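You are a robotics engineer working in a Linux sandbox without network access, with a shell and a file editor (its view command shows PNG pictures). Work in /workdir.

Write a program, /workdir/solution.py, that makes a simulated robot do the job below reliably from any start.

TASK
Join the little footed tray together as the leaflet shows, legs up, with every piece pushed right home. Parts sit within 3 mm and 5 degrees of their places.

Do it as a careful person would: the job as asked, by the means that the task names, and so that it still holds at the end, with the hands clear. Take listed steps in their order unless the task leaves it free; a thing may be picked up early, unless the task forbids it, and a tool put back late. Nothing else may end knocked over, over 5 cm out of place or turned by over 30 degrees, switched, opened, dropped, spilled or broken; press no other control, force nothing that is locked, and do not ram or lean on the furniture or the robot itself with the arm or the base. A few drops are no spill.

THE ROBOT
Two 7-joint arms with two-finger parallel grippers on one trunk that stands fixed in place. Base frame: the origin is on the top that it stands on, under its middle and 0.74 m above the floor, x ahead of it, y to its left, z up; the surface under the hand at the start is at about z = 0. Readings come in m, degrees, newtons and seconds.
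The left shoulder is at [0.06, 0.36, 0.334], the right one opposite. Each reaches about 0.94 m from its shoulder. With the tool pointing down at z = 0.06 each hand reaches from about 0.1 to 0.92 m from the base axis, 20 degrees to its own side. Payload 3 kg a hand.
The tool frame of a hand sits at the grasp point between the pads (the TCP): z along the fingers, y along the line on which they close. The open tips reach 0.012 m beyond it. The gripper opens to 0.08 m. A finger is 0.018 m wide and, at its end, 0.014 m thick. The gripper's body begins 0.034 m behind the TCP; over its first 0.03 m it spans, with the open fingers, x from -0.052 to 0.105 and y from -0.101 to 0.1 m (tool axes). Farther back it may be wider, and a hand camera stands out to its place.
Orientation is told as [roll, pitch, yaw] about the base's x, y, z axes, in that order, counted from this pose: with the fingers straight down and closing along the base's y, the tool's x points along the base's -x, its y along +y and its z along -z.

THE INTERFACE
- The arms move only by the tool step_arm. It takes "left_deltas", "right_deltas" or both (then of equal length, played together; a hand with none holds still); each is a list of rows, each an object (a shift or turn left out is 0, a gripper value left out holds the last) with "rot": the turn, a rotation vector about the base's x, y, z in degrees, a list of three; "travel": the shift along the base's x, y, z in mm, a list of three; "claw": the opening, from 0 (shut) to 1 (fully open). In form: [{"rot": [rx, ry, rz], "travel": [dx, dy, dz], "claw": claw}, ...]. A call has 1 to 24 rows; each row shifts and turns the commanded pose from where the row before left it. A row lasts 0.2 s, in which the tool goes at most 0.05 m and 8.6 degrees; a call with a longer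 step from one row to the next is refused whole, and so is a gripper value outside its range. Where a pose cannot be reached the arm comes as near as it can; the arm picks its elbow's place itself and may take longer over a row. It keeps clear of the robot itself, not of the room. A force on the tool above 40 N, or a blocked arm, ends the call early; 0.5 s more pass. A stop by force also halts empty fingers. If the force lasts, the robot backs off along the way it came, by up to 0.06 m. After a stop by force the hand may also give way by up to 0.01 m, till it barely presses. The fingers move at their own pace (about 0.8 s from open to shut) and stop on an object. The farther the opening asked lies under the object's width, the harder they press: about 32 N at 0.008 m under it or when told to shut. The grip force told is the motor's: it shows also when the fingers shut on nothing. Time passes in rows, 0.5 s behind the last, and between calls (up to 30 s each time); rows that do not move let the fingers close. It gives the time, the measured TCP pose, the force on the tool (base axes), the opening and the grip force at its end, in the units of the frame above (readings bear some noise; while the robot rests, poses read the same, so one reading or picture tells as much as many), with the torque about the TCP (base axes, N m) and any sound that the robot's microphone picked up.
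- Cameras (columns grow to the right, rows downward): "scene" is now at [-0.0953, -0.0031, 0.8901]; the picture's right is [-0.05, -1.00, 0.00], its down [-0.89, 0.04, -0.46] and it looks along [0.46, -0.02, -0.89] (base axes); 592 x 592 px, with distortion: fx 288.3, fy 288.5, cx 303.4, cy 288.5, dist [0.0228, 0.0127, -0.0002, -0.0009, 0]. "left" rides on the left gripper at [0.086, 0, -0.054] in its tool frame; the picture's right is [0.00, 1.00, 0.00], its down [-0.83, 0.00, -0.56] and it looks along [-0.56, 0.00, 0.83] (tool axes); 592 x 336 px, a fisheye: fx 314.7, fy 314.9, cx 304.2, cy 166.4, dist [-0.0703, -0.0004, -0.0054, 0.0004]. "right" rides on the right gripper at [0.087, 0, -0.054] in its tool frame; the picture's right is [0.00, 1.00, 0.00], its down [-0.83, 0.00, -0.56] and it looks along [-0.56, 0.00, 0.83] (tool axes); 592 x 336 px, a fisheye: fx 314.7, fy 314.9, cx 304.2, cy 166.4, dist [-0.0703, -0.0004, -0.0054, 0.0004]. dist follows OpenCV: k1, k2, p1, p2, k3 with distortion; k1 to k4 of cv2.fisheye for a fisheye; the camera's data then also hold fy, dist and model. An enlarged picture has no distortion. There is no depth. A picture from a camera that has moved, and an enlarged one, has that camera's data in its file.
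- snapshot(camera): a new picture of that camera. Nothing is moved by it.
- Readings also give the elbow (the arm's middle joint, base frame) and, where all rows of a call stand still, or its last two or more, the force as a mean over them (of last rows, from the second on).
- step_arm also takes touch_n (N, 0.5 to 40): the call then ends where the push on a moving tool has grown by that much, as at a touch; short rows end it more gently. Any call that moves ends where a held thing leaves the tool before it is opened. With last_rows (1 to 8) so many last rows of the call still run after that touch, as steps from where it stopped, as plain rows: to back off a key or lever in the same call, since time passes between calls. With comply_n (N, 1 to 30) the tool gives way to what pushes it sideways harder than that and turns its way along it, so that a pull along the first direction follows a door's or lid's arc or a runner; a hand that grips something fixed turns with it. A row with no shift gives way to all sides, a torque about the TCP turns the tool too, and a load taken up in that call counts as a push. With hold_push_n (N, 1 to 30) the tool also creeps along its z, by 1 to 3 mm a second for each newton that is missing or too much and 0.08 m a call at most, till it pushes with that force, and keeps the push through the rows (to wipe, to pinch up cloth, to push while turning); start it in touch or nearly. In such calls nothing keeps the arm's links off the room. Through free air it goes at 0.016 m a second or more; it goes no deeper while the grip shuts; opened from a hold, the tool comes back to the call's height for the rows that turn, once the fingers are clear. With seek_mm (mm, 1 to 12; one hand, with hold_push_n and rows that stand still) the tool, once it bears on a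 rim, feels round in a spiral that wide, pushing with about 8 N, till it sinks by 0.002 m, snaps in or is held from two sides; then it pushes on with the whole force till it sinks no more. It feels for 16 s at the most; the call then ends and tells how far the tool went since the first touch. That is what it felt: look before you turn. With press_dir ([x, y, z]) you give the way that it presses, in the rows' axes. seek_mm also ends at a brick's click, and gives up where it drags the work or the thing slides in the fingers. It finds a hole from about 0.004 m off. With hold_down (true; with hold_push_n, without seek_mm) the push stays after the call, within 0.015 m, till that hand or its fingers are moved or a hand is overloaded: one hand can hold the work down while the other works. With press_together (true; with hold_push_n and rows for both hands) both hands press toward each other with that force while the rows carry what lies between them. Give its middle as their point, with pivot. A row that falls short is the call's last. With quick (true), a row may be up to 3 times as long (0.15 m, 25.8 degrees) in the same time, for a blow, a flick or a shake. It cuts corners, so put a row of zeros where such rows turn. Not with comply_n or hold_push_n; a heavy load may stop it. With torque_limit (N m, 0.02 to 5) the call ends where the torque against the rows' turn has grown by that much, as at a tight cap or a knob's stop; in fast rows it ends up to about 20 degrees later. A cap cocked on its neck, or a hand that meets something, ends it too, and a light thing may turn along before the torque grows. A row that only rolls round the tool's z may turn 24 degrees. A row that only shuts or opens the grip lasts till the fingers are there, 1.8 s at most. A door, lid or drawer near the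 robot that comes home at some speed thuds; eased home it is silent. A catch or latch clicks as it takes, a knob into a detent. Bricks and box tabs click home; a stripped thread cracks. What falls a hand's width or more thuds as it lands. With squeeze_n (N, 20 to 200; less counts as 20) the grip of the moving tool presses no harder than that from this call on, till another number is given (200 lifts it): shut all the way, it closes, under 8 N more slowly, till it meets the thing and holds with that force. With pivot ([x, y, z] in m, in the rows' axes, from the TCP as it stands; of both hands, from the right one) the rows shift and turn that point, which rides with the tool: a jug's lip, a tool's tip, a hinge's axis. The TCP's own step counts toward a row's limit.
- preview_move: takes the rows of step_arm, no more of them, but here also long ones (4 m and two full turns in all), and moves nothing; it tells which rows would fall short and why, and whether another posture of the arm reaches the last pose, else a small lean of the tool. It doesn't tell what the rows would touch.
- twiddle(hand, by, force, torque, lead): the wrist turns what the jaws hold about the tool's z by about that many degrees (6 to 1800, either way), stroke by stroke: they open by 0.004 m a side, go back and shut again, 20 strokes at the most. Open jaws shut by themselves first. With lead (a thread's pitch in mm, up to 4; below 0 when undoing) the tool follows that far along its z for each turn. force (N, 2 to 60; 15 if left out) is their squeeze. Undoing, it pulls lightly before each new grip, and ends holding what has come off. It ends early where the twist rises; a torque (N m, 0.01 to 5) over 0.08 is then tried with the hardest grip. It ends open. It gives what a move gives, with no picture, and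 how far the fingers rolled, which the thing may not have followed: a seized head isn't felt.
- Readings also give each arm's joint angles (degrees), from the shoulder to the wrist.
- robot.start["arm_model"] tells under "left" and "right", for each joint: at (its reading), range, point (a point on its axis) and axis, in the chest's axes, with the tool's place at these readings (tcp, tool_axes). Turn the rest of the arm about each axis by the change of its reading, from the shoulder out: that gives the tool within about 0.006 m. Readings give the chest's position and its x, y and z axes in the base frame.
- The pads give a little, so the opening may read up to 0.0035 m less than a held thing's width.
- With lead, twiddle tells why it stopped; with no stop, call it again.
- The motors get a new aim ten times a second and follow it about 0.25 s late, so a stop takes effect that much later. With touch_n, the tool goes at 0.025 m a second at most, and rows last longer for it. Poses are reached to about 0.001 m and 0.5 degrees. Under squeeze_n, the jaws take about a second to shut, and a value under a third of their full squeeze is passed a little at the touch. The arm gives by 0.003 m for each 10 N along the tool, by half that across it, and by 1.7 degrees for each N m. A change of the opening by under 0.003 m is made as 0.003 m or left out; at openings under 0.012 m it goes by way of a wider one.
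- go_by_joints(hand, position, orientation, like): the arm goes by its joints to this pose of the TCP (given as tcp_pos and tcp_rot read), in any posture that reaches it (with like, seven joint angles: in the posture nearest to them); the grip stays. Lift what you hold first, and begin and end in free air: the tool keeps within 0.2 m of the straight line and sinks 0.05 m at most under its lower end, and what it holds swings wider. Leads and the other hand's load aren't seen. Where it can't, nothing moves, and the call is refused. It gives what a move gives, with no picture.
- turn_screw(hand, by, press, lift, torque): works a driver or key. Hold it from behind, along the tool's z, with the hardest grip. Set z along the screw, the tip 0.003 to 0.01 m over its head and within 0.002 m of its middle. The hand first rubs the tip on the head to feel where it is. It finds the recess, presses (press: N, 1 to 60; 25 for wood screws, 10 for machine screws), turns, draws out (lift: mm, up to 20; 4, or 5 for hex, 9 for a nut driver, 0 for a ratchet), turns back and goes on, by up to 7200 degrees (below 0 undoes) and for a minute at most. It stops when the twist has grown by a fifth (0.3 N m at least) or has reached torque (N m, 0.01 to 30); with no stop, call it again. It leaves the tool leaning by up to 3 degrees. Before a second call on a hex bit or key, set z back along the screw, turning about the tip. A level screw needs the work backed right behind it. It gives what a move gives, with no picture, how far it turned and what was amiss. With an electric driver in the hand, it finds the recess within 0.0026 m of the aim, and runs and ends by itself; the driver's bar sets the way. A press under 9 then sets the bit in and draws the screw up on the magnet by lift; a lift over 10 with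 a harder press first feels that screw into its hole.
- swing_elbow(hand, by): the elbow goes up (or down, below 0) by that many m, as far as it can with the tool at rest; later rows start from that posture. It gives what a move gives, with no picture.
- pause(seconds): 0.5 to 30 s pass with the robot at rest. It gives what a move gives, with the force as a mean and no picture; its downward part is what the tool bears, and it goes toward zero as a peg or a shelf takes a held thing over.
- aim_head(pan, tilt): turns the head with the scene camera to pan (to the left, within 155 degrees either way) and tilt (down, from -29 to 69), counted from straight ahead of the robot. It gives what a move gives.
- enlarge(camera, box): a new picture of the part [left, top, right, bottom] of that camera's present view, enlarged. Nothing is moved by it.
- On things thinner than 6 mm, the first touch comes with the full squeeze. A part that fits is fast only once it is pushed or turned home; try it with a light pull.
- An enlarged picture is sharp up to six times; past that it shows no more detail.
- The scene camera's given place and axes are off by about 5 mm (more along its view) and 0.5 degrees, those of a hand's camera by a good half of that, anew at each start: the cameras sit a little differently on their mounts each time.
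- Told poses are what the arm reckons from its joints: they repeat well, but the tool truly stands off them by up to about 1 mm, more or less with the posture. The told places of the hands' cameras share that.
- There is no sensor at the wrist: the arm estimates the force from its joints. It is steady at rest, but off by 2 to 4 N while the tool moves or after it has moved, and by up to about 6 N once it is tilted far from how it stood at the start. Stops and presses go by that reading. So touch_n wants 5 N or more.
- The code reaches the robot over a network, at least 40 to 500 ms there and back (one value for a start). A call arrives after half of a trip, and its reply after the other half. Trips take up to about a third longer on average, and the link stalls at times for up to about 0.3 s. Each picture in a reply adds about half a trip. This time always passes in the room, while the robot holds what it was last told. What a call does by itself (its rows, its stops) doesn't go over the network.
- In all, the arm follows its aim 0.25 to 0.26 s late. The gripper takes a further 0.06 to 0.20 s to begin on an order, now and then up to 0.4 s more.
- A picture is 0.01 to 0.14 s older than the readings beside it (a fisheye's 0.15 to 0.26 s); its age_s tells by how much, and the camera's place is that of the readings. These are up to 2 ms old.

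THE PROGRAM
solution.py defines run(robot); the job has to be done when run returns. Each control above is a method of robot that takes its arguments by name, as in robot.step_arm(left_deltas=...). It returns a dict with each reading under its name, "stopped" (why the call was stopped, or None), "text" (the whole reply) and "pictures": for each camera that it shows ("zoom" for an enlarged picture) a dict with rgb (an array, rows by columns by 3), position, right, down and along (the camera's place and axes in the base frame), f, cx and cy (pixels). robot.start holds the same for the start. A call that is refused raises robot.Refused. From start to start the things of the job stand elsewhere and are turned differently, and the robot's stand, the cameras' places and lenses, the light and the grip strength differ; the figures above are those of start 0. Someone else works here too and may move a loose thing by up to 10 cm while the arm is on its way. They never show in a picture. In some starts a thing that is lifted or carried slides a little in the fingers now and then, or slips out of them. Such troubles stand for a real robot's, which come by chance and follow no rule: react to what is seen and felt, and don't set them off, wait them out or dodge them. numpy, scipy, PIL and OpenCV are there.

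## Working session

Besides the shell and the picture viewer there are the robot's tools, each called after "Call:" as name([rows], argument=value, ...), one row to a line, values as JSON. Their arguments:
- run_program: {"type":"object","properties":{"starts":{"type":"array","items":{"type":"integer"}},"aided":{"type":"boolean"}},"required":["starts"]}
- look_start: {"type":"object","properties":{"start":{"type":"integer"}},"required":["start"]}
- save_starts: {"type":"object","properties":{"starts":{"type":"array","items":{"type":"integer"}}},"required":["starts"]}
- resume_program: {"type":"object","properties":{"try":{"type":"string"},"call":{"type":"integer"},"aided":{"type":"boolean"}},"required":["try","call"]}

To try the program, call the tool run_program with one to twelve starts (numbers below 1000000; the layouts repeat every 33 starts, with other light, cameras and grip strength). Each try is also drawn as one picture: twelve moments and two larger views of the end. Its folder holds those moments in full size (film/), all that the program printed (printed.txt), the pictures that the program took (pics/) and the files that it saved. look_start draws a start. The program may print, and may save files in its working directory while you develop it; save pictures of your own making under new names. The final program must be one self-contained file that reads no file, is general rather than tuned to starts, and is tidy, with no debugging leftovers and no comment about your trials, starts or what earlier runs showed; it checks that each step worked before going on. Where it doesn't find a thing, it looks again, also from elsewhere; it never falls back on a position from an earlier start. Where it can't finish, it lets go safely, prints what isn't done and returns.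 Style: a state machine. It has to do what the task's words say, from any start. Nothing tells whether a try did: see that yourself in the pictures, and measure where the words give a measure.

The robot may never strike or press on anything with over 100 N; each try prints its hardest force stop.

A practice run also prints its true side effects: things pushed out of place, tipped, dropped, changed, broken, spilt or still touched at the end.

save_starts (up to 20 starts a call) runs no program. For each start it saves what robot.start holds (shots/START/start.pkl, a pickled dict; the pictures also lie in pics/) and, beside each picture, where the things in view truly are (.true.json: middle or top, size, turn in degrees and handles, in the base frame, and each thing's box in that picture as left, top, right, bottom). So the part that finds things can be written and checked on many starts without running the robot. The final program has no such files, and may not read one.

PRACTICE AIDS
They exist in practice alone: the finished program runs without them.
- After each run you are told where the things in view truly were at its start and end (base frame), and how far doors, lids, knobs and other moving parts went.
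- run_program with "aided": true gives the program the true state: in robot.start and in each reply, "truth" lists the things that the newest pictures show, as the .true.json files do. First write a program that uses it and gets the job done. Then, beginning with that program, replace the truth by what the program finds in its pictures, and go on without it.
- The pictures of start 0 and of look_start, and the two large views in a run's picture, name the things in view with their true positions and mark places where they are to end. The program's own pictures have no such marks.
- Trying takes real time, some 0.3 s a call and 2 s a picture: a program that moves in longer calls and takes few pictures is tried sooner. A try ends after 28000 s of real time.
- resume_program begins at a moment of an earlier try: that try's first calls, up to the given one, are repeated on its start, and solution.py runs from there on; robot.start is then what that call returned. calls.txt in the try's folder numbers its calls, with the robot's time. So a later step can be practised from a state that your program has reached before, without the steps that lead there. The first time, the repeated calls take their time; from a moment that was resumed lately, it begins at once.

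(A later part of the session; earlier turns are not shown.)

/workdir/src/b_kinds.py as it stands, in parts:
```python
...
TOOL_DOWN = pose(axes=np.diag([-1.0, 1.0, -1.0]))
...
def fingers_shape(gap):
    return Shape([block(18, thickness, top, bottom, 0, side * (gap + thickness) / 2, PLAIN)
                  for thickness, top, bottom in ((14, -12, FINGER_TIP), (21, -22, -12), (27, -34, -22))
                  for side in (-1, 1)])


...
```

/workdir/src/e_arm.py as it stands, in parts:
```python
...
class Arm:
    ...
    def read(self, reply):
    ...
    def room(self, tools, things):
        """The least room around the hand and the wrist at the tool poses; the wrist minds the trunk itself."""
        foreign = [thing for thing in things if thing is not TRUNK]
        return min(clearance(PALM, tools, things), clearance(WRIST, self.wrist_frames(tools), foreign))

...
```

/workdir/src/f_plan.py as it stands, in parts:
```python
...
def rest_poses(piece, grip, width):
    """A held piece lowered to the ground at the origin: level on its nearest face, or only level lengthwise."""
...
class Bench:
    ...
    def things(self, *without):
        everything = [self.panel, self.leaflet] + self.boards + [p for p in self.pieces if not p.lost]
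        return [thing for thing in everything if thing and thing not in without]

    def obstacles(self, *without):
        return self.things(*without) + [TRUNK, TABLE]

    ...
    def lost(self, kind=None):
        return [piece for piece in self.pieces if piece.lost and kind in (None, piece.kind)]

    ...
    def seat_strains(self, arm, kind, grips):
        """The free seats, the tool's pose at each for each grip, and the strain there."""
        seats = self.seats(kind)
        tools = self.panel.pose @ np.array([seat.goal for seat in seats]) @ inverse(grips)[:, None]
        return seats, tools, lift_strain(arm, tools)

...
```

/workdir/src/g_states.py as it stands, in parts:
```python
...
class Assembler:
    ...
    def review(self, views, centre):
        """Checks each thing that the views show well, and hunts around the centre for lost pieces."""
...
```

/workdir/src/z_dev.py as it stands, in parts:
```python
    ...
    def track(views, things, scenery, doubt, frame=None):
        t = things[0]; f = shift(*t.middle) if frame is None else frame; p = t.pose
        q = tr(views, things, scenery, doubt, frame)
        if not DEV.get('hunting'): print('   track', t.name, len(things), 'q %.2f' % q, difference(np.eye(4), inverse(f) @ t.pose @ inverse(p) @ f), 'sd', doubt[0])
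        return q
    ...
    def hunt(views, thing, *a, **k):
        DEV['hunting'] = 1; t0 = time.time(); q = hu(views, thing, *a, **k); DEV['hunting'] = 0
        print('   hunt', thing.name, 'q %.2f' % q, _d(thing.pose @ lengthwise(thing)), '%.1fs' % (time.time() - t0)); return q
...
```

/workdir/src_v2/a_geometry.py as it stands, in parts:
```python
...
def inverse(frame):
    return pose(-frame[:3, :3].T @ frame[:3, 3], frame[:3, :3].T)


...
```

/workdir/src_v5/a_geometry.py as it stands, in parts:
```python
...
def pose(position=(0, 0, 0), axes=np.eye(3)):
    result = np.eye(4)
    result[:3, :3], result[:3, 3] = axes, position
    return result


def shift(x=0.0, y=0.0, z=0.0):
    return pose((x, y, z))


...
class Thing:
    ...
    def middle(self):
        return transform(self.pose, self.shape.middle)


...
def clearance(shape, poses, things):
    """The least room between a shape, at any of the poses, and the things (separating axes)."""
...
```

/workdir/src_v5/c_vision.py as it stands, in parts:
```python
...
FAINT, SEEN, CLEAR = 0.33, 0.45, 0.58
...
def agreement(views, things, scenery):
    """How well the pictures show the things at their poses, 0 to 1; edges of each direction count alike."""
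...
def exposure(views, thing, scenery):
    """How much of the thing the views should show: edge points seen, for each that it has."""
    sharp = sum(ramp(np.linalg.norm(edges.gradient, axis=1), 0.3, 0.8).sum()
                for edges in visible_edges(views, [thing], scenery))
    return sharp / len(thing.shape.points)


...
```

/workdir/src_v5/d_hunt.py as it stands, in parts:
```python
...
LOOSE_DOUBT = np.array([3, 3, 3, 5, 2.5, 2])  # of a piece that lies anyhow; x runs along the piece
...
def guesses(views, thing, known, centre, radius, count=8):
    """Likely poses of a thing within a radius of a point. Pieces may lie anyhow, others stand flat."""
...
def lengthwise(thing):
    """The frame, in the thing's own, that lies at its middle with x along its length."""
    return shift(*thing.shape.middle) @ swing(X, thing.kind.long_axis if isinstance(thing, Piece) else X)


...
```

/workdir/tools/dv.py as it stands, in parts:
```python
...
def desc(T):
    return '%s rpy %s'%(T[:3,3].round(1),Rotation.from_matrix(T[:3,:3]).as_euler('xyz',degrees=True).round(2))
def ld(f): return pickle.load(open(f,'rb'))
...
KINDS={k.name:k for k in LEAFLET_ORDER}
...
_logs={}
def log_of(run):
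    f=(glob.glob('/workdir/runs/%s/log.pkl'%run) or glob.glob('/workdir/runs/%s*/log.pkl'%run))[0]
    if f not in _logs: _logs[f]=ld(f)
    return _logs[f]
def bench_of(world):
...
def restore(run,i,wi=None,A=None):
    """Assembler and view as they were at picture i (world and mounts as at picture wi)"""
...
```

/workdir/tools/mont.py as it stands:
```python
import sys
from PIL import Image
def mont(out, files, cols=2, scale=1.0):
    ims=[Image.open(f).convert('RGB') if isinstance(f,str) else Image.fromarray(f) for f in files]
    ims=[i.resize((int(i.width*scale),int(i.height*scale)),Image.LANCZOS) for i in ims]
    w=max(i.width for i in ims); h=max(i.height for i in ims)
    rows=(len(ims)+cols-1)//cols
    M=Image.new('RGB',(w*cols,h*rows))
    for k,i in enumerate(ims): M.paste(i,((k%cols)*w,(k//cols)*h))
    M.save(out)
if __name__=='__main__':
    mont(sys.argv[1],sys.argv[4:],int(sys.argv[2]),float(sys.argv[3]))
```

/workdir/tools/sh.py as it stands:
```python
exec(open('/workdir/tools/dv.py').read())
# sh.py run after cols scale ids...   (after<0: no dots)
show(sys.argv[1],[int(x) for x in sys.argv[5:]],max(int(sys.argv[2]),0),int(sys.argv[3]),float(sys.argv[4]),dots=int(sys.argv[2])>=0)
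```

View /workdir/view/a.png

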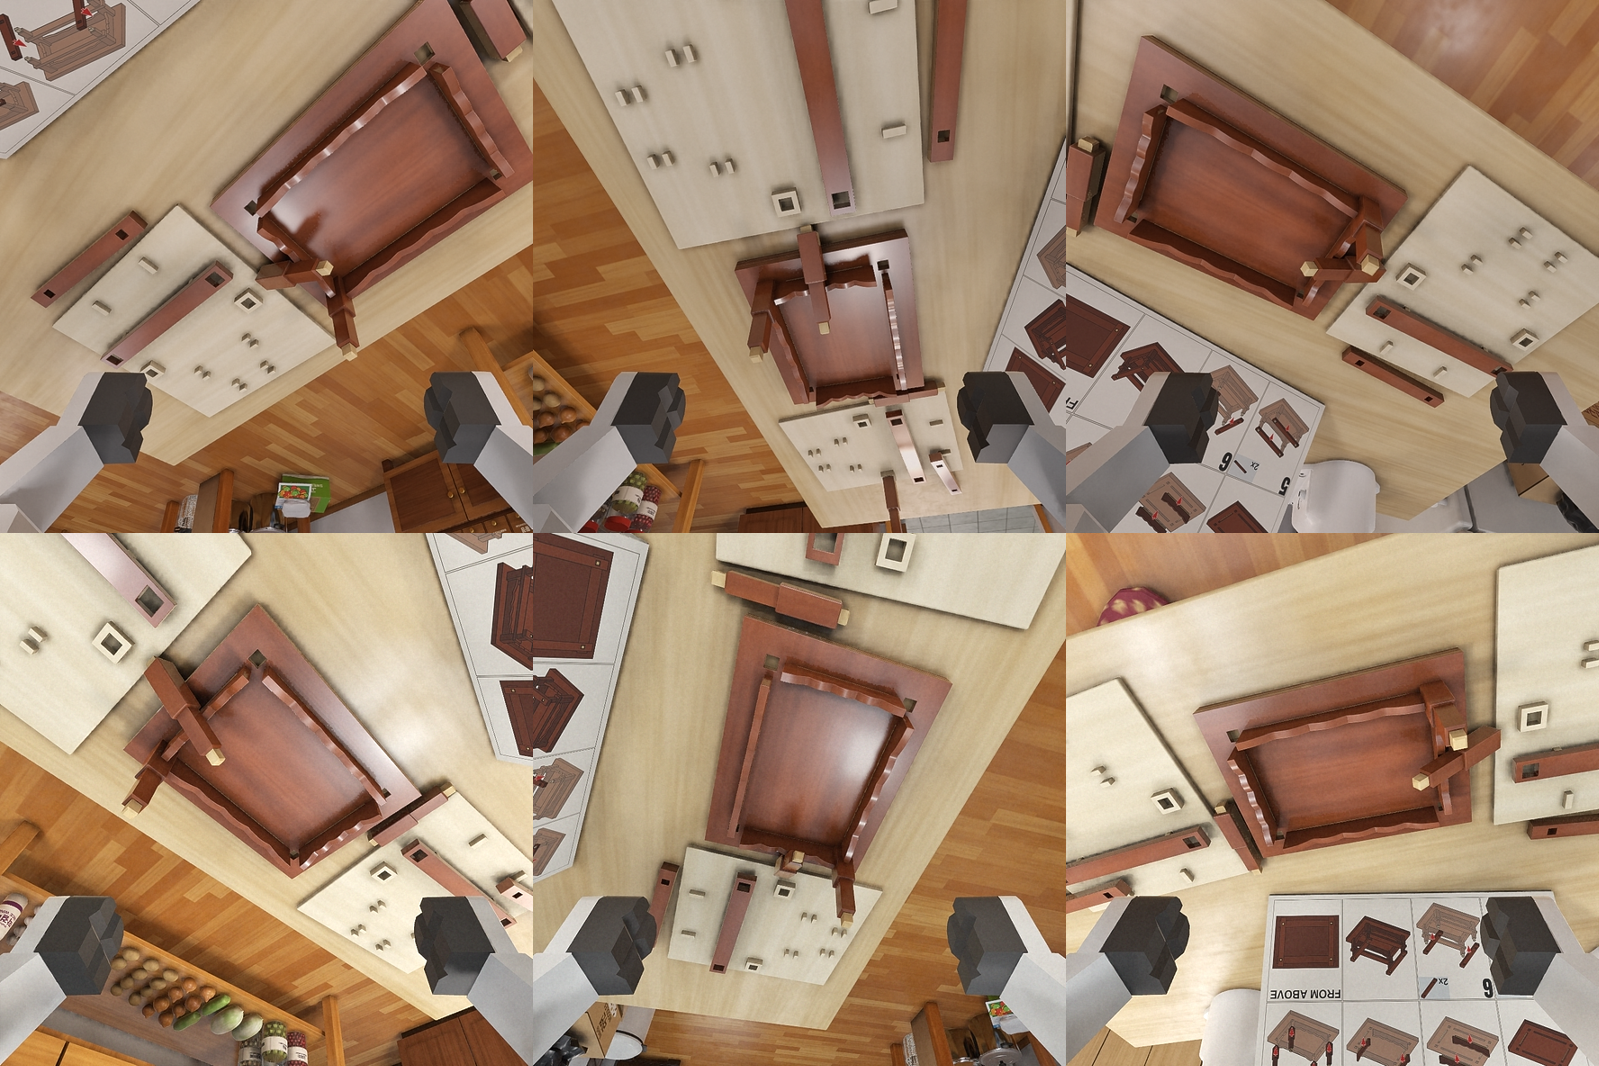

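```bash
cd /workdir && cat > t30.py <<'EOF'
exec(open('/workdir/tools/dv.py').read())
A,v=restore('025_start34',41); b=A.bench; arm=A.rig.arms[0]; p=arm.held
print(desc(arm.pose@TOOL_DOWN),'grip',desc(arm.grip),arm.gap, 'piece',desc(p.pose))
print('inv grip',desc(inverse(arm.grip)))
for t in b.things(): print(t.name,desc(t.pose),getattr(t,'place',None))
seats,(tools,),(st,)=b.seat_strains(arm,p.kind,[arm.grip])
for s,t,x in zip(seats,tools,st):
    way=[shift(z=h)@t for h in (0,20,45,80,130)]
    print(s.place,desc(t@TOOL_DOWN),'strain %.2f'%x,'fing',[(o.name,round(clearance(fingers_shape(22),way,[o]),1)) for o in b.obstacles(p) if clearance(fingers_shape(22),way,[o])<5],'room',[(o.name,round(arm.room(way,[o]),1)) for o in b.obstacles(p) if arm.room(way,[o])<8])
print(list(rest_poses(p,arm.grip,arm.gap)))
EOF
python t30.py; sed -n 348,358p runs/025_start34/log.txt; python tools/sh.py 025_start34 1 3 0.9 38 39 40
```

```text
[585.8 -85.8 234.8] rpy [ 45.4   0.2 164.1] grip [-7.3  0.  25.7] rpy [-180.    -14.92 -180.  ] 8.0 piece [ 573.9 -101.4  216.7] rpy [ 46.42  10.61 174.85]
inv grip [-13.6  -0.   23. ] rpy [-180.     14.92 -180.  ]
panel [614.5  39.1   0.1] rpy [  -0.01   -0.04 -102.13] None
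leaflet [259.3 -25.5   0. ] rpy [-0.08 -0.24 87.4 ] None
board [557.  350.7  -0.2] rpy [ 0.04  0.11 93.17] None
board [ 580.1 -264.7   -0.2] rpy [-0.01  0.   90.15] None
long apron [546.1  53.8  12.1] rpy [ 0.01  0.04 77.87] 0
short apron [668.9 357.4   7.4] rpy [-0.06  0.21 93.26] None
leg [564.2 250.9   9.9] rpy [ 0.22  0.07 93.18] None
leg [553.5 451.1   9.5] rpy [ 0.08  0.09 93.13] None
stretcher [502.  347.8  16.1] rpy [ 0.04  0.19 93.19] None
long apron [ 573.9 -101.4  216.7] rpy [ 46.42  10.61 174.85] None
short apron [ 689.8 -264.3    8.5] rpy [14.63 -0.34 90.17] None
leg [ 582.1 -364.7    9.8] rpy [-0.04  0.11 90.27] None
leg [ 579.5 -219.2    8.7] rpy [ 0.01 -0.08 80.38] None
stretcher [ 525.  -265.1   16.4] rpy [ 0.03  0.02 90.16] None
foot runner [435.9 466.2  23.4] rpy [179.94   5.65 105.04] None
foot runner [ 425.1 -263.1   19.2] rpy [167.02  -1.91  82.22] None
1 [685.9  37.8  35. ] rpy [  -0.01  -14.95 -102.12] strain 0.04 fing [('panel', np.float64(1.1))] room []
1 [680.1  11.1  35.1] rpy [  0.01 -14.88  77.87] strain 1.32 fing [('panel', np.float64(1.1))] room []
[array([[ -1.  ,  -0.06,   0.07,  -1.27],
       [  0.09,  -0.69,   0.72, -14.14],
       [ -0.  ,   0.72,   0.69,  14.26],
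       [  0.  ,   0.  ,   0.  ,   1.  ]])]
[hand_over] t=386 cpu=63 
   unreachable left [array([ 479.,  -24.,  292.,  -36.,  -27., -142.]), array([ 521.,  -29.,  229.,  -33.,  -31., -137.])] [0.3 0.3]
   pic 39 right
   pic 40 left
   track long apron 1 q 0.69 [ 0.1 -0.1 -0.6 -0.7  0.  -0. ] sd 1.5
   track long apron 1 q 0.69 [ 0.1 -0.1 -0.6 -0.7  0.  -0.1] sd 6.0
    l [585.8 -85.9 233.6] [ 45.4   0.2 164.1] F[-1.1  0.2 -2.6] gap 27.5 j[ 1 32 37] 
    r [ 526.9 -117.6  252.2] [-44.   10.7 174.6] F[2.8 0.2 1.2] gap 45.0 j[-72  60  86] 
    straighten right [-59.3, -23.3, 1.0, 129.8, 0.4, 73.7, -0.5] None
[carry] t=427 cpu=63 
[hand_over] t=427 cpu=63 
```

View /workdir/view/a.png

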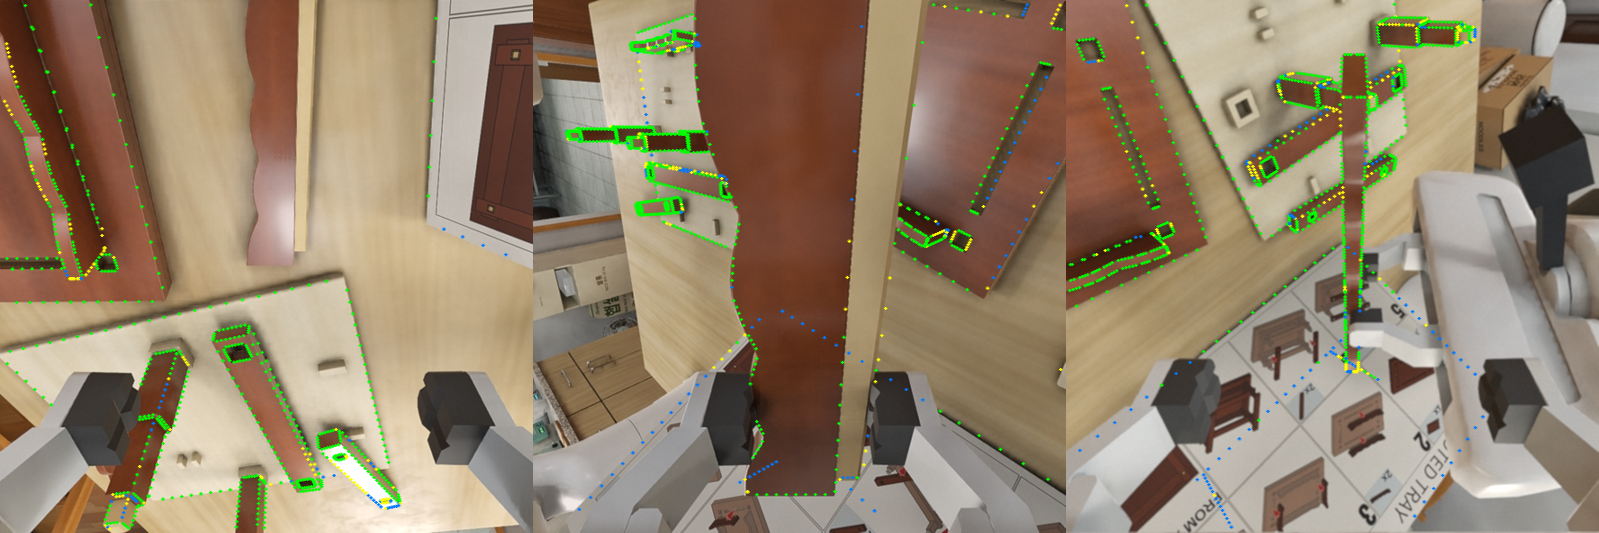

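```bash
cd /workdir && cat > tools/cases.py <<'EOF'
# cases.py runs... : extracts searches for lost pieces (aided runs) into cases/*.pkl
exec(open('/workdir/tools/dv.py').read())
import os
os.makedirs('/workdir/cases',exist_ok=True)
NAME={'square leg':'leg','long apron':'long apron','short apron':'short apron','long stretcher':'stretcher','foot runner':'foot runner'}
for run in sys.argv[1:]:
  for d in sorted(glob.glob('/workdir/runs/%s*'%run)):
    name=os.path.basename(d); L=log_of(name); P=L['pics']; i=0; seen=[]
    while i<len(P):
        j=i+1
        if P[i]['state'] in ('search','inspect'):
            while j<len(P) and j-i<3 and P[j]['state']==P[i]['state'] and P[j]['camera']==P[i]['camera']: j+=1
            w=P[i]['world']; b=bench_of(w)
            truth={}
            for e in P[i:j]:
                for t in e['truth'] or []:
                    if t['name'] in NAME: truth[(NAME[t['name']],tuple(np.round(t['middle'],2)))]=np.array(t['middle'])*1000
            for p in b.lost():
                free=[m for (n,_),m in truth.items() if n==p.name and all(np.linalg.norm(m-o.middle)>15 for o in b.pieces if o.kind is p.kind and not o.lost)]
                if free and sum(np.linalg.norm(free[0]-s)<5 for s in seen)<2:
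                    seen.append(free[0])
                    pickle.dump(dict(start={k:v for k,v in L['start'].items()},pics=P[i:j],kind=p.name,truth=free),open('/workdir/cases/%s_%03d.pkl'%(name,i),'wb'))
                    print(name,i,P[i]['state'],p.name,np.round(free))
        i=j
    _logs.clear()
EOF
python - <<'EOF'
import pickle
L=pickle.load(open('/workdir/runs/025_start31/log.pkl','rb'))
print(L['pics'][80]['truth'][:3])
EOF
python tools/cases.py 025; df -h /workdir | tail -1; du -sh runs
```

```text
[{'name': 'footed tray panel', 'centre': [0.549, 0.024, 0.01], 'size': [0.27, 0.204, 0.02], 'yaw': 88.0, 'tilt': 0, 'foot_top_z': [0.0, 0.02]}, {'name': 'square leg', 'centre': [0.616, -0.08, 0.072], 'size': [0.022, 0.022, 0.121], 'yaw': 88.0, 'tilt': 0, 'foot_top_z': [0.012, 0.133]}, {'name': 'square leg', 'centre': [0.48, 0.184, 0.011], 'size': [0.022, 0.022, 0.121], 'yaw': -90.0, 'tilt': 90, 'foot_top_z': [0.0, 0.022]}]
/dev/vda        252G  7.8G   74G  10% /
6.3G	runsTraceback (most recent call last):
  File "/workdir/tools/cases.py", line 17, in <module>
    if t['name'] in NAME: truth[(NAME[t['name']],tuple(np.round(t['middle'],2)))]=np.array(t['middle'])*1000
                                                                                           ~^^^^^^^^^^
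KeyError: 'middle'
```

```bash
cd /workdir && sed -i "s/t\['middle'\]/t['centre']/g" tools/cases.py && python tools/cases.py 025 && cat > tools/bench.py <<'EOF'
# bench.py part parts : replays the searches in cases/
exec(open('/workdir/tools/dv.py').read())
def load_case(f):
    c=ld(f); _logs.clear(); A=None; views=[]
    global log_of
    log_of=lambda run: c
    for i in range(len(c['pics'])):
        A,v=restore('x',i,0,A); views.append(v)
    return c,A,views
def centre_of(c,views):
    M=sum(np.eye(3)-np.outer(v.pose[:3,2],v.pose[:3,2]) for v in views); r=sum((np.eye(3)-np.outer(v.pose[:3,2],v.pose[:3,2]))@v.pose[:3,3] for v in views)
    return np.linalg.solve(M+1e-6*np.eye(3),r)*[1,1,0]+20*Z
if __name__=='__main__':
  files=sorted(glob.glob('/workdir/cases/*.pkl'))
  for f in files[int(sys.argv[1])::int(sys.argv[2])]:
    if len(sys.argv)>3 and not any(s in f for s in sys.argv[3:]): continue
    c,A,views=load_case(f); b=A.bench; centre=centre_of(c,views); t=time.time()
    lost=b.lost(KINDS[c['kind']]); A.review(views,centre)
    out=[]
    for p in lost:
        e=min(np.linalg.norm(p.middle-m) for m in c['truth'])
        out.append('MISS' if p.lost else ('ok' if e<6 else 'WRONG')+' %.1f q %.2f x %.2f'%(e,agreement(views,[p],b.things()),exposure(views,p,b.things())))
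    print(f.split('/')[-1][:-4],c['kind'],'dist %.0f z %.0f'%(np.linalg.norm((c['truth'][0]-centre)[:2]),c['truth'][0][2]),out,'%.1fs'%(time.time()-t),flush=True)
EOF
(python tools/bench.py 0 2 > /tmp/b0.txt & python tools/bench.py 1 2 > /tmp/b1.txt; wait; sort /tmp/b0.txt /tmp/b1.txt)
```

```text
025_start28 13 search long apron [[ 627. -287.   18.]]
025_start28 27 search long apron [[ 554. -124.   24.]]
025_start28 51 search short apron [[661. 233.  28.]]
025_start29 13 search long apron [[ 517. -278.   19.]]
025_start29 17 search long apron [[402.  40.  32.]]
025_start29 26 search long apron [[563.  67.  40.]]
025_start29 99 search stretcher [[500. 350.  24.]]
025_start30 29 search short apron [[635. 310.  17.]]
025_start30 36 search short apron [[ 698. -225.   28.]]
025_start30 67 search leg [[ 426. -113.   14.]]
025_start31 21 search long apron [[588. 261.  12.]]
025_start31 30 search long apron [[515. -10.  24.]]
025_start31 72 search leg [[ 549. -101.   43.]]
025_start31 75 inspect leg [[ 549. -101.   43.]]
025_start31 79 search leg [[552. -95.  45.]]
025_start31 82 inspect leg [[552. -95.  45.]]
025_start31 180 search leg [[550. 382.  21.]]
025_start31 183 inspect leg [[550. 382.  21.]]
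025_start32 13 search long apron [[ 629. -256.   28.]]
025_start32 33 search short apron [[709. 294.   8.]]
025_start32 78 search stretcher [[616. -64.  10.]]
025_start33 52 search leg [[511.  71.  37.]]
025_start33 55 inspect leg [[511.  71.  37.]]
025_start33 71 search leg [[ 590. -336.   19.]]
025_start33 88 search leg [[ 624. -374.   19.]]
025_start34 13 search long apron [[ 666. -218.   17.]]
025_start35 13 search long apron [[583.  -5.  40.]]
025_start35 63 search leg [[530. 344.  31.]]
025_start35 108 search foot runner [[ 360. -217.    7.]]
025_start28_013 long apron dist 116 z 18 ['ok 0.8 q 0.78 x 2.05'] 18.2s
025_start28_027 long apron dist 9 z 24 ['ok 0.6 q 0.69 x 2.00'] 11.5s
025_start28_051 short apron dist 27 z 28 ['ok 0.4 q 0.72 x 2.28'] 10.6s
025_start29_013 long apron dist 99 z 19 ['ok 0.8 q 0.71 x 1.84'] 11.7s
025_start29_017 long apron dist 0 z 32 ['ok 1.0 q 0.59 x 2.14'] 20.7s
025_start29_026 long apron dist 28 z 40 ['ok 1.1 q 0.69 x 2.30'] 13.0s
025_start29_099 stretcher dist 112 z 24 ['ok 1.2 q 0.76 x 1.88'] 10.5s
025_start30_029 short apron dist 100 z 17 ['ok 1.1 q 0.75 x 1.93'] 8.7s
025_start30_036 short apron dist 29 z 28 ['ok 0.9 q 0.73 x 2.27'] 11.1s
025_start30_067 leg dist 111 z 14 ['ok 0.8 q 0.70 x 1.76'] 15.0s
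025_start31_021 long apron dist 29 z 12 ['ok 0.9 q 0.79 x 2.05'] 24.8s
025_start31_030 long apron dist 6 z 24 ['ok 1.1 q 0.70 x 2.18'] 12.7s
025_start31_072 leg dist 76 z 43 ['ok 1.4 q 0.73 x 1.60'] 14.1s
025_start31_075 leg dist 126 z 43 ['MISS'] 16.4s
025_start31_079 leg dist 7 z 45 ['MISS'] 13.2s
025_start31_082 leg dist 120 z 45 ['MISS'] 12.8s
025_start31_180 leg dist 30 z 21 ['MISS'] 13.7s
025_start31_183 leg dist 356 z 21 ['MISS'] 14.1s
025_start32_013 long apron dist 3 z 28 ['ok 0.1 q 0.73 x 2.28'] 10.5s
025_start32_033 short apron dist 95 z 8 ['ok 2.0 q 0.74 x 1.99'] 8.7s
025_start32_078 stretcher dist 70 z 10 ['ok 2.1 q 0.77 x 1.69'] 12.3s
025_start33_052 leg dist 30 z 37 ['MISS'] 10.8s
025_start33_055 leg dist 136 z 37 ['ok 0.8 q 0.71 x 1.72'] 13.0s
025_start33_071 leg dist 186 z 19 ['ok 1.2 q 0.79 x 1.68'] 12.7s
025_start33_088 leg dist 84 z 19 ['ok 0.6 q 0.72 x 1.72'] 8.9s
025_start34_013 long apron dist 127 z 17 ['ok 0.9 q 0.72 x 1.89'] 11.6s
025_start35_013 long apron dist 91 z 40 ['ok 1.4 q 0.72 x 2.36'] 7.5s
025_start35_063 leg dist 106 z 31 ['ok 1.5 q 0.64 x 1.77'] 11.4s
025_start35_108 foot runner dist 35 z 7 ['ok 1.3 q 0.83 x 2.00'] 4.0s
```

```bash
cd /workdir && python tools/sh.py 025_start31 0 3 0.8 180 181 182 && grep -n -v "^   track\|^   misfit\|^      off\|pic \|hunt\|sweep\|search\|choose\|straighten" runs/025_start31/log.txt | sed -n '/^1197:/,$p' | cut -c1-150 | head -70
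```

```text
1197:[inspect] t=1149 cpu=138 
1507:[approach] t=1343 cpu=192 right leg cost 0.00 open 36 place 0
1512:Setback: the leg is not where it was.
1513:[recover] t=1354 cpu=193 
1514:    r [484.3 132.4 231. ] [0.  0.1 0.3] F[ 1.   0.4 -0.5] gap 80.1 j[-73 -55 104] 
1565:[inspect] t=1385 cpu=201 
1688:   unreachable right [array([664.,  41., 155., -42.,  40.,  47.]), array([664.,  41., 155., -42.,  40.,  47.]), array([574.,  31.,  65., -49.,  3
1689:   unreachable right [array([664.,  41., 155., -42.,  40.,  47.]), array([664.,  41., 155., -42.,  40.,  47.]), array([574.,  31.,  65., -49.,  3
1690:[approach] t=1470 cpu=230 left leg cost 0.39 open 36 place 2
1694:[grasp] t=1477 cpu=230 
1695:    l [558.6  76.9 155. ] [ 1.3 57.8 89.1] F[-1.   1.5  2.5] gap 36.4 j[-16  26  36] 
1696:    l [552.9 -66.6  64.5] [ 1.3 57.8 89.1] F[-0.9  1.6  1.5] gap 36.4 j[ 0 48 38] 
1697:    l [552.9 -66.6  64.6] [ 1.2 57.8 89. ] F[-0.7  1.5  1.7] gap 16.1 j[ 0 48 38] 
1698:    l [552.7 -67.   85.1] [ 1.3 57.7 89.1] F[-1.2  1.   1.1] gap 16.1 j[ 0 45 38] 
1699:[carry] t=1489 cpu=230 
1700:[line_up] t=1498 cpu=230 
1707:[insert] t=1499 cpu=230 
1708:    l [473.2 -79.1 154.4] [ -0.2   3.5 -91.9] F[-1.8  2.1  0.3] gap 16.1 j[22 26 27] 
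1710:    l [473.8 -78.9 126.8] [ -0.2   3.5 -91.9] F[-2.4  0.2  1.5] gap 16.1 j[23 29 26] 
1712:    l [476.1 -76.8 117.6] [ -0.2   3.5 -91.9] F[-1.7  1.2  1.2] gap 16.1 j[23 30 25] 
1714:    l [476.1 -76.8 117.7] [ -0.2   3.5 -91.9] F[-1.7  1.1  1.2] gap 16.1 j[23 30 25] 
1716:    l [475.7 -77.1 106.7] [ -0.1   3.5 -91.9] F[-1.7 -0.1  3. ] gap 16.1 j[23 32 24] 
1718:   height left -0.2
1719:[press] t=1507 cpu=230 
1720:[release] t=1508 cpu=230 
1721:    l [476.2 -80.2 140.3] [ -0.2   3.5 -91.9] F[-2.1  1.4  0.6] gap 30.1 j[22 28 26] 
1729:Joined a leg.
1731:[approach] t=1514 cpu=231 left leg cost 0.00 open 36 place 1
1735:[grasp] t=1520 cpu=231 
1736:    l [547.5 441.1 174.5] [  0.   -0.2 -85.9] F[-1.9  0.5  0.1] gap 36.0 j[-20   5  11] 
1737:    l [547.1 441.4 104.1] [  0.   -0.2 -85.9] F[-1.7  1.   1.1] gap 36.0 j[-20  15   9] 
1738:    l [547.2 441.4 104.2] [  0.   -0.2 -85.9] F[-1.5  1.3  1.2] gap 16.1 j[-20  15   9] 
1739:    l [546.8 441.5 124.3] [  0.   -0.2 -85.9] F[-1.8 -0.1 -0.5] gap 16.1 j[-20  12  10] 
1740:[carry] t=1528 cpu=231 
1741:    l [566.9 405.3 179.9] [  0.1  -0.1 -86.4] F[-2.3  0.3  1.4] gap 0.0 j[-18   7  12] stopped in row 4 (left hand): the held thing left the tool
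1742:Setback: the left arm was stopped: stopped in row 4 (left hand): the held thing left the tool; the commanded pose is now the measured one.
1743:[recover] t=1529 cpu=232 
1744:    l [567.1 405.1 230.2] [  0.2  -0.1 -86.5] F[-0.7  1.   1.4] gap 0.0 j[-18   1  13] 
1777:[inspect] t=1547 cpu=242 
1872:[approach] t=1608 cpu=260 left leg cost 0.30 open 36 place 1
1876:[grasp] t=1624 cpu=261 
1877:    l [679.5 288.7 140.3] [-14.2  44.1 -53.3] F[-2.9  1.   1.3] gap 36.0 j[15 58 -5] 
1878:    l [582.8 353.3  28.4] [-13.9  44.  -53.2] F[-3.2  1.7  2.6] gap 36.0 j[12 48 -6] stopped in row 15 (left hand): the force on the tool changed
1879:Setback: the fingers met something on the way to the leg.
1880:[recover] t=1632 cpu=261 
1881:    l [612.5 332.7  63.1] [-14.   44.  -53.3] F[-3.1  2.   1.9] gap 36.0 j[13 49 -5] 
1905:[inspect] t=1654 cpu=263 
1944:[approach] t=1699 cpu=268 left leg cost 0.42 open 36 place 1
1948:[grasp] t=1706 cpu=268 
1949:    l [674.7 282.7 142.7] [ -9.2  44.6 -49.8] F[-1.4  0.5  1.2] gap 36.4 j[-1 58 25] 
1950:    l [580.2 353.2  26.6] [ -8.8  44.6 -49.8] F[-2.1  0.3  2.1] gap 36.4 j[-13  50  25] stopped in row 15 (left hand): the force on the tool chan
1951:Setback: the fingers met something on the way to the leg.
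1952:[recover] t=1715 cpu=269 
1953:    l [608.8 331.3  61.5] [ -9.   44.6 -50. ] F[-2.   1.5  1.9] gap 36.4 j[-10  51  25] 
1977:[inspect] t=1736 cpu=271 
2014:[approach] t=1754 cpu=276 left leg cost 0.53 open 36 place 1
2018:[grasp] t=1763 cpu=276 
2019:    l [631.5 304.5 155.4] [  0.   30.  -43.5] F[-0.8  1.3  2.6] gap 35.7 j[ 7 31  4] 
2020:    l [576.8 356.7  24. ] [  0.1  30.  -43.5] F[-3.2  1.3  0.3] gap 35.7 j[ 4 37  1] 
2021:    l [576.8 356.7  24. ] [  0.1  30.  -43.5] F[-2.9  2.   0.2] gap 15.4 j[ 4 37  1] 
2022:    l [576.4 356.4  43.6] [  0.   30.  -43.5] F[-2.3  0.5  0. ] gap 15.4 j[ 4 35  2] 
2023:[carry] t=1774 cpu=276 
2024:[line_up] t=1781 cpu=276 
2031:[insert] t=1782 cpu=276 
2032:    l [624.3 134.2 154.6] [ -0.6 -66.1 -91.3] F[-1.8 -0.1  1.6] gap 15.4 j[-24  35  35] 
2034:    l [624.6 134.5 127.9] [ -0.6 -66.1 -91.3] F[-2.2  1.4  1.8] gap 15.4 j[-23  39  34] 
2036:    l [621.3 132.2 119.6] [ -0.6 -66.1 -91.3] F[-1.5  0.   3.2] gap 15.4 j[-23  40  34] 
2038:    l [622.6 131.5 119.5] [ -0.6 -66.1 -91.3] F[-1.2  0.4  2.5] gap 15.4 j[-23  40  34] 
2040:    l [622.7 131.5 108.6] [ -0.7 -66.2 -91.2] F[-2.   2.2  8.2] gap 15.4 j[-23  41  34] 
2042:   height left -0.1
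```

View /workdir/view/a.png

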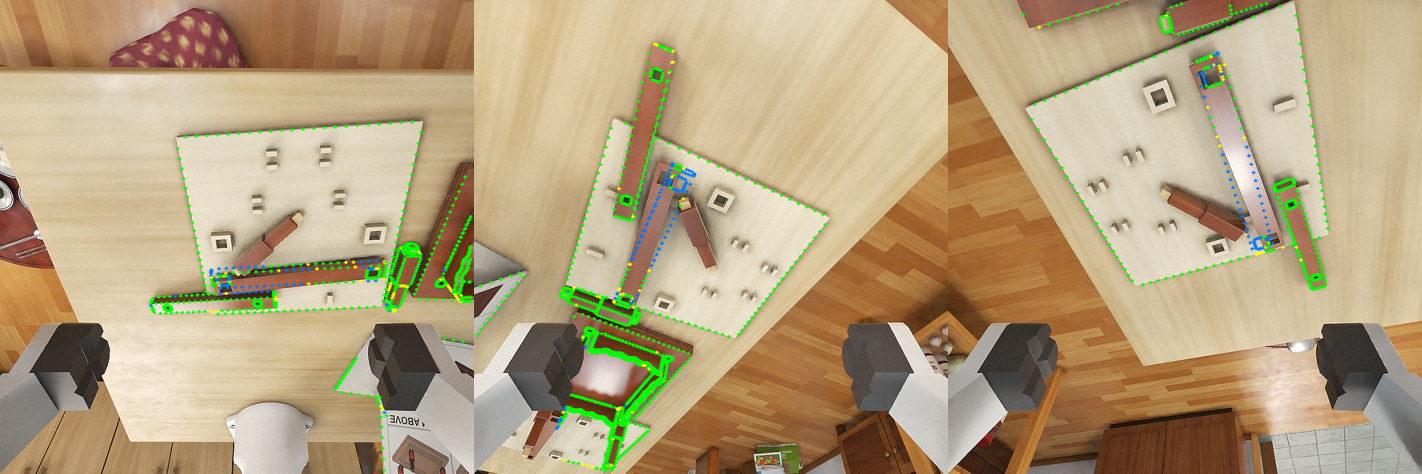

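```bash
cd /workdir && cat > t31.py <<'EOF'
src=open('/workdir/tools/bench.py').read().split("if __name__")[0]; exec(src)
for name in sys.argv[1:]:
    c,A,views=load_case('/workdir/cases/%s.pkl'%name); b=A.bench; centre=centre_of(c,views)
    p=b.lost(KINDS[c['kind']])[0]; print(name,c['truth'])
    for w in guesses(views,p,b.things(),centre,260):
        p.pose=w; d0=desc(w@lengthwise(p)); q=track(views,[p],b.things(),LOOSE_DOUBT,w@lengthwise(p))
        print(d0,'->',p.middle.round(),'q %.2f clr %.1f'%(q,clearance(p.shape,p.pose,b.things())))
EOF
python t31.py 025_start31_180 025_start31_079 025_start33_052; sed -n 1745,1776p runs/025_start31/log.txt | grep -A3 hunt;  sed -n 1845,1876p runs/025_start31/log.txt | grep "leg" | tail -8; sed -n 1882,1904p runs/025_start31/log.txt | grep "leg"
```

```text
025_start31_180 [array([550., 382.,  21.])]
[548.7 381.2  22. ] rpy [ 69.41   4.41 -44.64] -> [549. 382.  21.] q 0.71 clr -4.1
[548.4 382.   21.5] rpy [ 78.74   8.32 -46.29] -> [549. 382.  21.] q 0.71 clr -4.1
[548.3 380.5  20.2] rpy [ 55.2   -1.98 -42.16] -> [549. 382.  22.] q 0.69 clr -4.6
[551.  383.7  24.8] rpy [-171.59    9.19  -46.77] -> [549. 382.  21.] q 0.71 clr -4.0
[549.9 383.6  23.1] rpy [-147.44    9.2   -47.01] -> [552. 383.  22.] q 0.46 clr -0.8
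[552.1 383.3  28. ] rpy [178.18  18.15 -49.68] -> [550. 382.  24.] q 0.51 clr -3.0
[551.4 382.8  23.2] rpy [-157.21    7.23  -44.86] -> [550. 382.  21.] q 0.71 clr -3.9
[551.7 383.5  31.6] rpy [-118.64   12.2   -45.06] -> [550. 381.  24.] q 0.59 clr -1.8
025_start31_079 [array([552., -95.,  45.])]
[662.7 123.6 190.7] rpy [-23.76   2.92   5.4 ] -> [659. 128. 189.] q 0.32 clr 100.0
[547.  -84.   37.6] rpy [-108.17    9.17   91.99] -> [546. -86.  35.] q 0.18 clr -10.7
[549.5 -94.5  31.1] rpy [-16.74  -3.76  95.37] -> [549. -97.  29.] q 0.21 clr -11.8
[552.6 -85.4  38.3] rpy [-87.19   5.12  82.84] -> [553. -86.  40.] q 0.21 clr -9.8
[551.7 -87.6  32.7] rpy [60.32  1.26 84.22] -> [557. -90.  31.] q 0.17 clr -10.5
[552.7 -97.4  31.3] rpy [-94.93  -5.3   85.66] -> [ 553. -103.   37.] q 0.25 clr -10.2
[ 795.6 -162.4  178.7] rpy [   1.57   82.79 -178.37] -> [ 794. -162.  181.] q 0.16 clr 100.0
[551.9 -83.2  38.7] rpy [99.64 -6.98 82.84] -> [554. -82.  39.] q 0.23 clr -6.6
025_start33_052 [array([511.,  71.,  37.])]
[519.4  71.1  19.4] rpy [  55.72   -1.16 -103.48] -> [518.  70.  23.] q 0.18 clr -11.4
[516.1  73.6  33.5] rpy [-170.24  -11.25 -115.9 ] -> [513.  73.  35.] q 0.36 clr -9.1
[512.8  67.   27.2] rpy [ -78.46   -1.58 -112.13] -> [515.  67.  27.] q 0.25 clr -11.8
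[513.   65.4  34.8] rpy [ 104.47  -12.32 -112.5 ] -> [513.  67.  34.] q 0.26 clr -12.7
[516.6  75.2  31.1] rpy [ -75.84   -7.07 -108.39] -> [516.  75.  31.] q 0.29 clr -12.3
[511.3  73.2  25.9] rpy [  -6.65   -4.59 -114.22] -> [511.  71.  30.] q 0.24 clr -11.7
[521.8  66.7  14.9] rpy [ 103.99   -2.69 -103.77] -> [520.  64.  14.] q 0.29 clr -15.5
[513.2  72.4  27.8] rpy [ 0.52 12.26 63.26] -> [515.  73.  28.] q 0.26 clr -12.9
   hunt  q 0.65 [438.9 328.3  13.2] [  0.  -0. -81.] 3.1s
   track short apron 1 q 0.83 [ 0.4 -0.8 -0.9 -0.  -0.   0. ] sd 0.8
   track short apron 1 q 0.86 [ 0.3 -1.1 -0.9 -1.4 -0.6  0.7] sd 3.0
   misfit short apron xy 0.9 z -0.9..-0.8
--
   hunt leg q 0.00 [567.  405.3 145.5] [-148.8  -89.8 -117.6] 4.4s
   track leg 1 q 0.07 [-1.4 -0.3 -1.   0.  -0.   0. ] sd 0.8
   track leg 1 q 0.06 [ 1.2 -1.3 -1.5  0.8  1.3  0.1] sd 3.0
   track leg 1 q 0.20 [ 1.1  0.  -0.9 -0.  -0.  -0. ] sd 0.8
   track leg 1 q 0.03 [-1.1  1.9 -0.1  0.7  0.  -0.3] sd 3.0
   track leg 1 q 0.07 [-0.2 -0.5 -0.1  0.   0.   0. ] sd 0.8
   track leg 1 q 0.09 [-3.6 -0.2 -3.   0.1 -1.6  1.6] sd 3.0
   track leg 1 q 0.10 [ 0.6  2.1  0.7  0.  -0.   0. ] sd 0.8
   track leg 1 q 0.11 [ 1.5  3.2 -0.1 -2.7 -0.9  0. ] sd 3.0
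[approach] t=1608 cpu=260 left leg cost 0.30 open 36 place 1
   track leg 1 q 0.67 [ 0.4  0.2 -0.1 -0.  -0.   0.2] sd 0.8
   track leg 1 q 0.67 [ 1.9 -0.8  1.2  0.1  0.1  0.3] sd 5.0
   track leg 1 q 0.74 [-0.1 -0.2  0.   0.1  0.  -0. ] sd 0.8
   track leg 1 q 0.74 [-0.1 -0.2  0.1  1.1  0.1 -0.1] sd 3.0
   track leg 1 q 0.70 [-0.5 -0.  -0.2 -0.   0.   0. ] sd 0.8
   track leg 1 q 0.70 [-0.5 -0.  -0.2 -0.1  0.4  0.1] sd 3.0
```

```bash
cd /workdir && grep -H "^Setback" runs/02[0-5]*/log.txt | grep -v "test drop\|held thing left" | cut -c6-110 | sort | uniq -c | head -50
cat > tools/gb.py <<'EOF'
# gb.py part parts [filter]: recall of hunt on the cases, other pieces first put right
src=open('/workdir/tools/bench.py').read().split("if __name__")[0]; exec(src)
import os
if os.path.exists('/tmp/patch.py'): exec(open('/tmp/patch.py').read())
_rng=np.random.default_rng; OFF=[0]
np.random.default_rng=lambda s=None:_rng(s+OFF[0])
files=[f for f in sorted(glob.glob('/workdir/cases/*.pkl')) if len(sys.argv)<4 or any(s in f for s in sys.argv[3:])]
for f in files[int(sys.argv[1])::int(sys.argv[2])]:
    c,A,views=load_case(f); b=A.bench; centre=centre_of(c,views); p=b.lost(KINDS[c['kind']])[0]
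    if np.linalg.norm((c['truth'][0]-centre)[:2])>230: continue
    out=[]; t=time.time()
    for OFF[0] in range(3):
        q=hunt(views,p,b.things(),centre,260); e=min(np.linalg.norm(p.middle-m) for m in c['truth'])
        out.append('%s %.2f'%('ok' if e<4 and q>SEEN else 'MISS',q))
    print(f.split('/')[-1][:-4],c['kind'],'z %.0f'%c['truth'][0][2],' '.join(out),'%.1fs'%((time.time()-t)/3),flush=True)
EOF
cat > gb.sh <<'EOF'
#!/bin/bash
python tools/gb.py 0 2 "$@" > /tmp/b0.txt & python tools/gb.py 1 2 "$@" > /tmp/b1.txt; wait
sort /tmp/b0.txt /tmp/b1.txt | grep MISS; cat /tmp/b0.txt /tmp/b1.txt | awk '{n+=gsub(/ok/,"");m+=gsub(/MISS/,"");t+=$NF} END{print n" ok",m" miss",t/NR" s"}'
EOF
chmod +x gb.sh; rm -f /tmp/patch.py; ./gb.sh
```

```text
     10 020_start14/log.txt:Setback: no hand can take a long apron.
      8 020_start15/log.txt:Setback: no hand can take a stretcher.
      1 020_start15/log.txt:Setback: the left arm fell short.
     10 020_start24/log.txt:Setback: there is no spot for the long apron.
      1 020_start6/log.txt:Setback: no hand can take a long apron.
      1 022_start24/log.txt:Setback: step_arm was refused: row 1 steps farther than a row can; nothing moved.
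      1 022_start8/log.txt:Setback: the right arm fell short.
      1 022_start8/log.txt:Setback: the short apron is not where it was.
      9 024_start18/log.txt:Setback: the tray is not where it was.
      1 024_start25/log.txt:Setback: the foot runner is not where it was.
      2 024_start26/log.txt:Setback: the fingers missed the long apron.
      5 024_start26/log.txt:Setback: the tray is not where it was.
      1 025_start30/log.txt:Setback: the stretcher does not come up freely.
     14 025_start31/log.txt:Setback: no hand can take a leg.
      2 025_start31/log.txt:Setback: the fingers met something on the way to the leg.
      2 025_start31/log.txt:Setback: the leg is not where it was.
      1 025_start33/log.txt:Setback: the leg is not where it was.
     11 025_start34/log.txt:Setback: there is no spot for the long apron.
      1 025_start35/log.txt:Setback: the short apron is not where it was.
025_start28_027 long apron z 24 ok 0.69 MISS 0.39 ok 0.69 4.4s
025_start29_017 long apron z 32 MISS 0.17 MISS 0.07 MISS 0.21 4.1s
025_start31_075 leg z 43 MISS 0.00 ok 0.71 MISS 0.00 3.4s
025_start31_079 leg z 45 MISS 0.32 ok 0.74 MISS 0.32 3.1s
025_start31_082 leg z 45 MISS 0.42 MISS 0.00 MISS 0.00 3.5s
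025_start33_052 leg z 37 MISS 0.00 MISS 0.00 ok 0.65 3.1s
025_start33_055 leg z 37 MISS 0.28 ok 0.71 ok 0.71 3.4s
70 ok 14 miss 3.575 s
```

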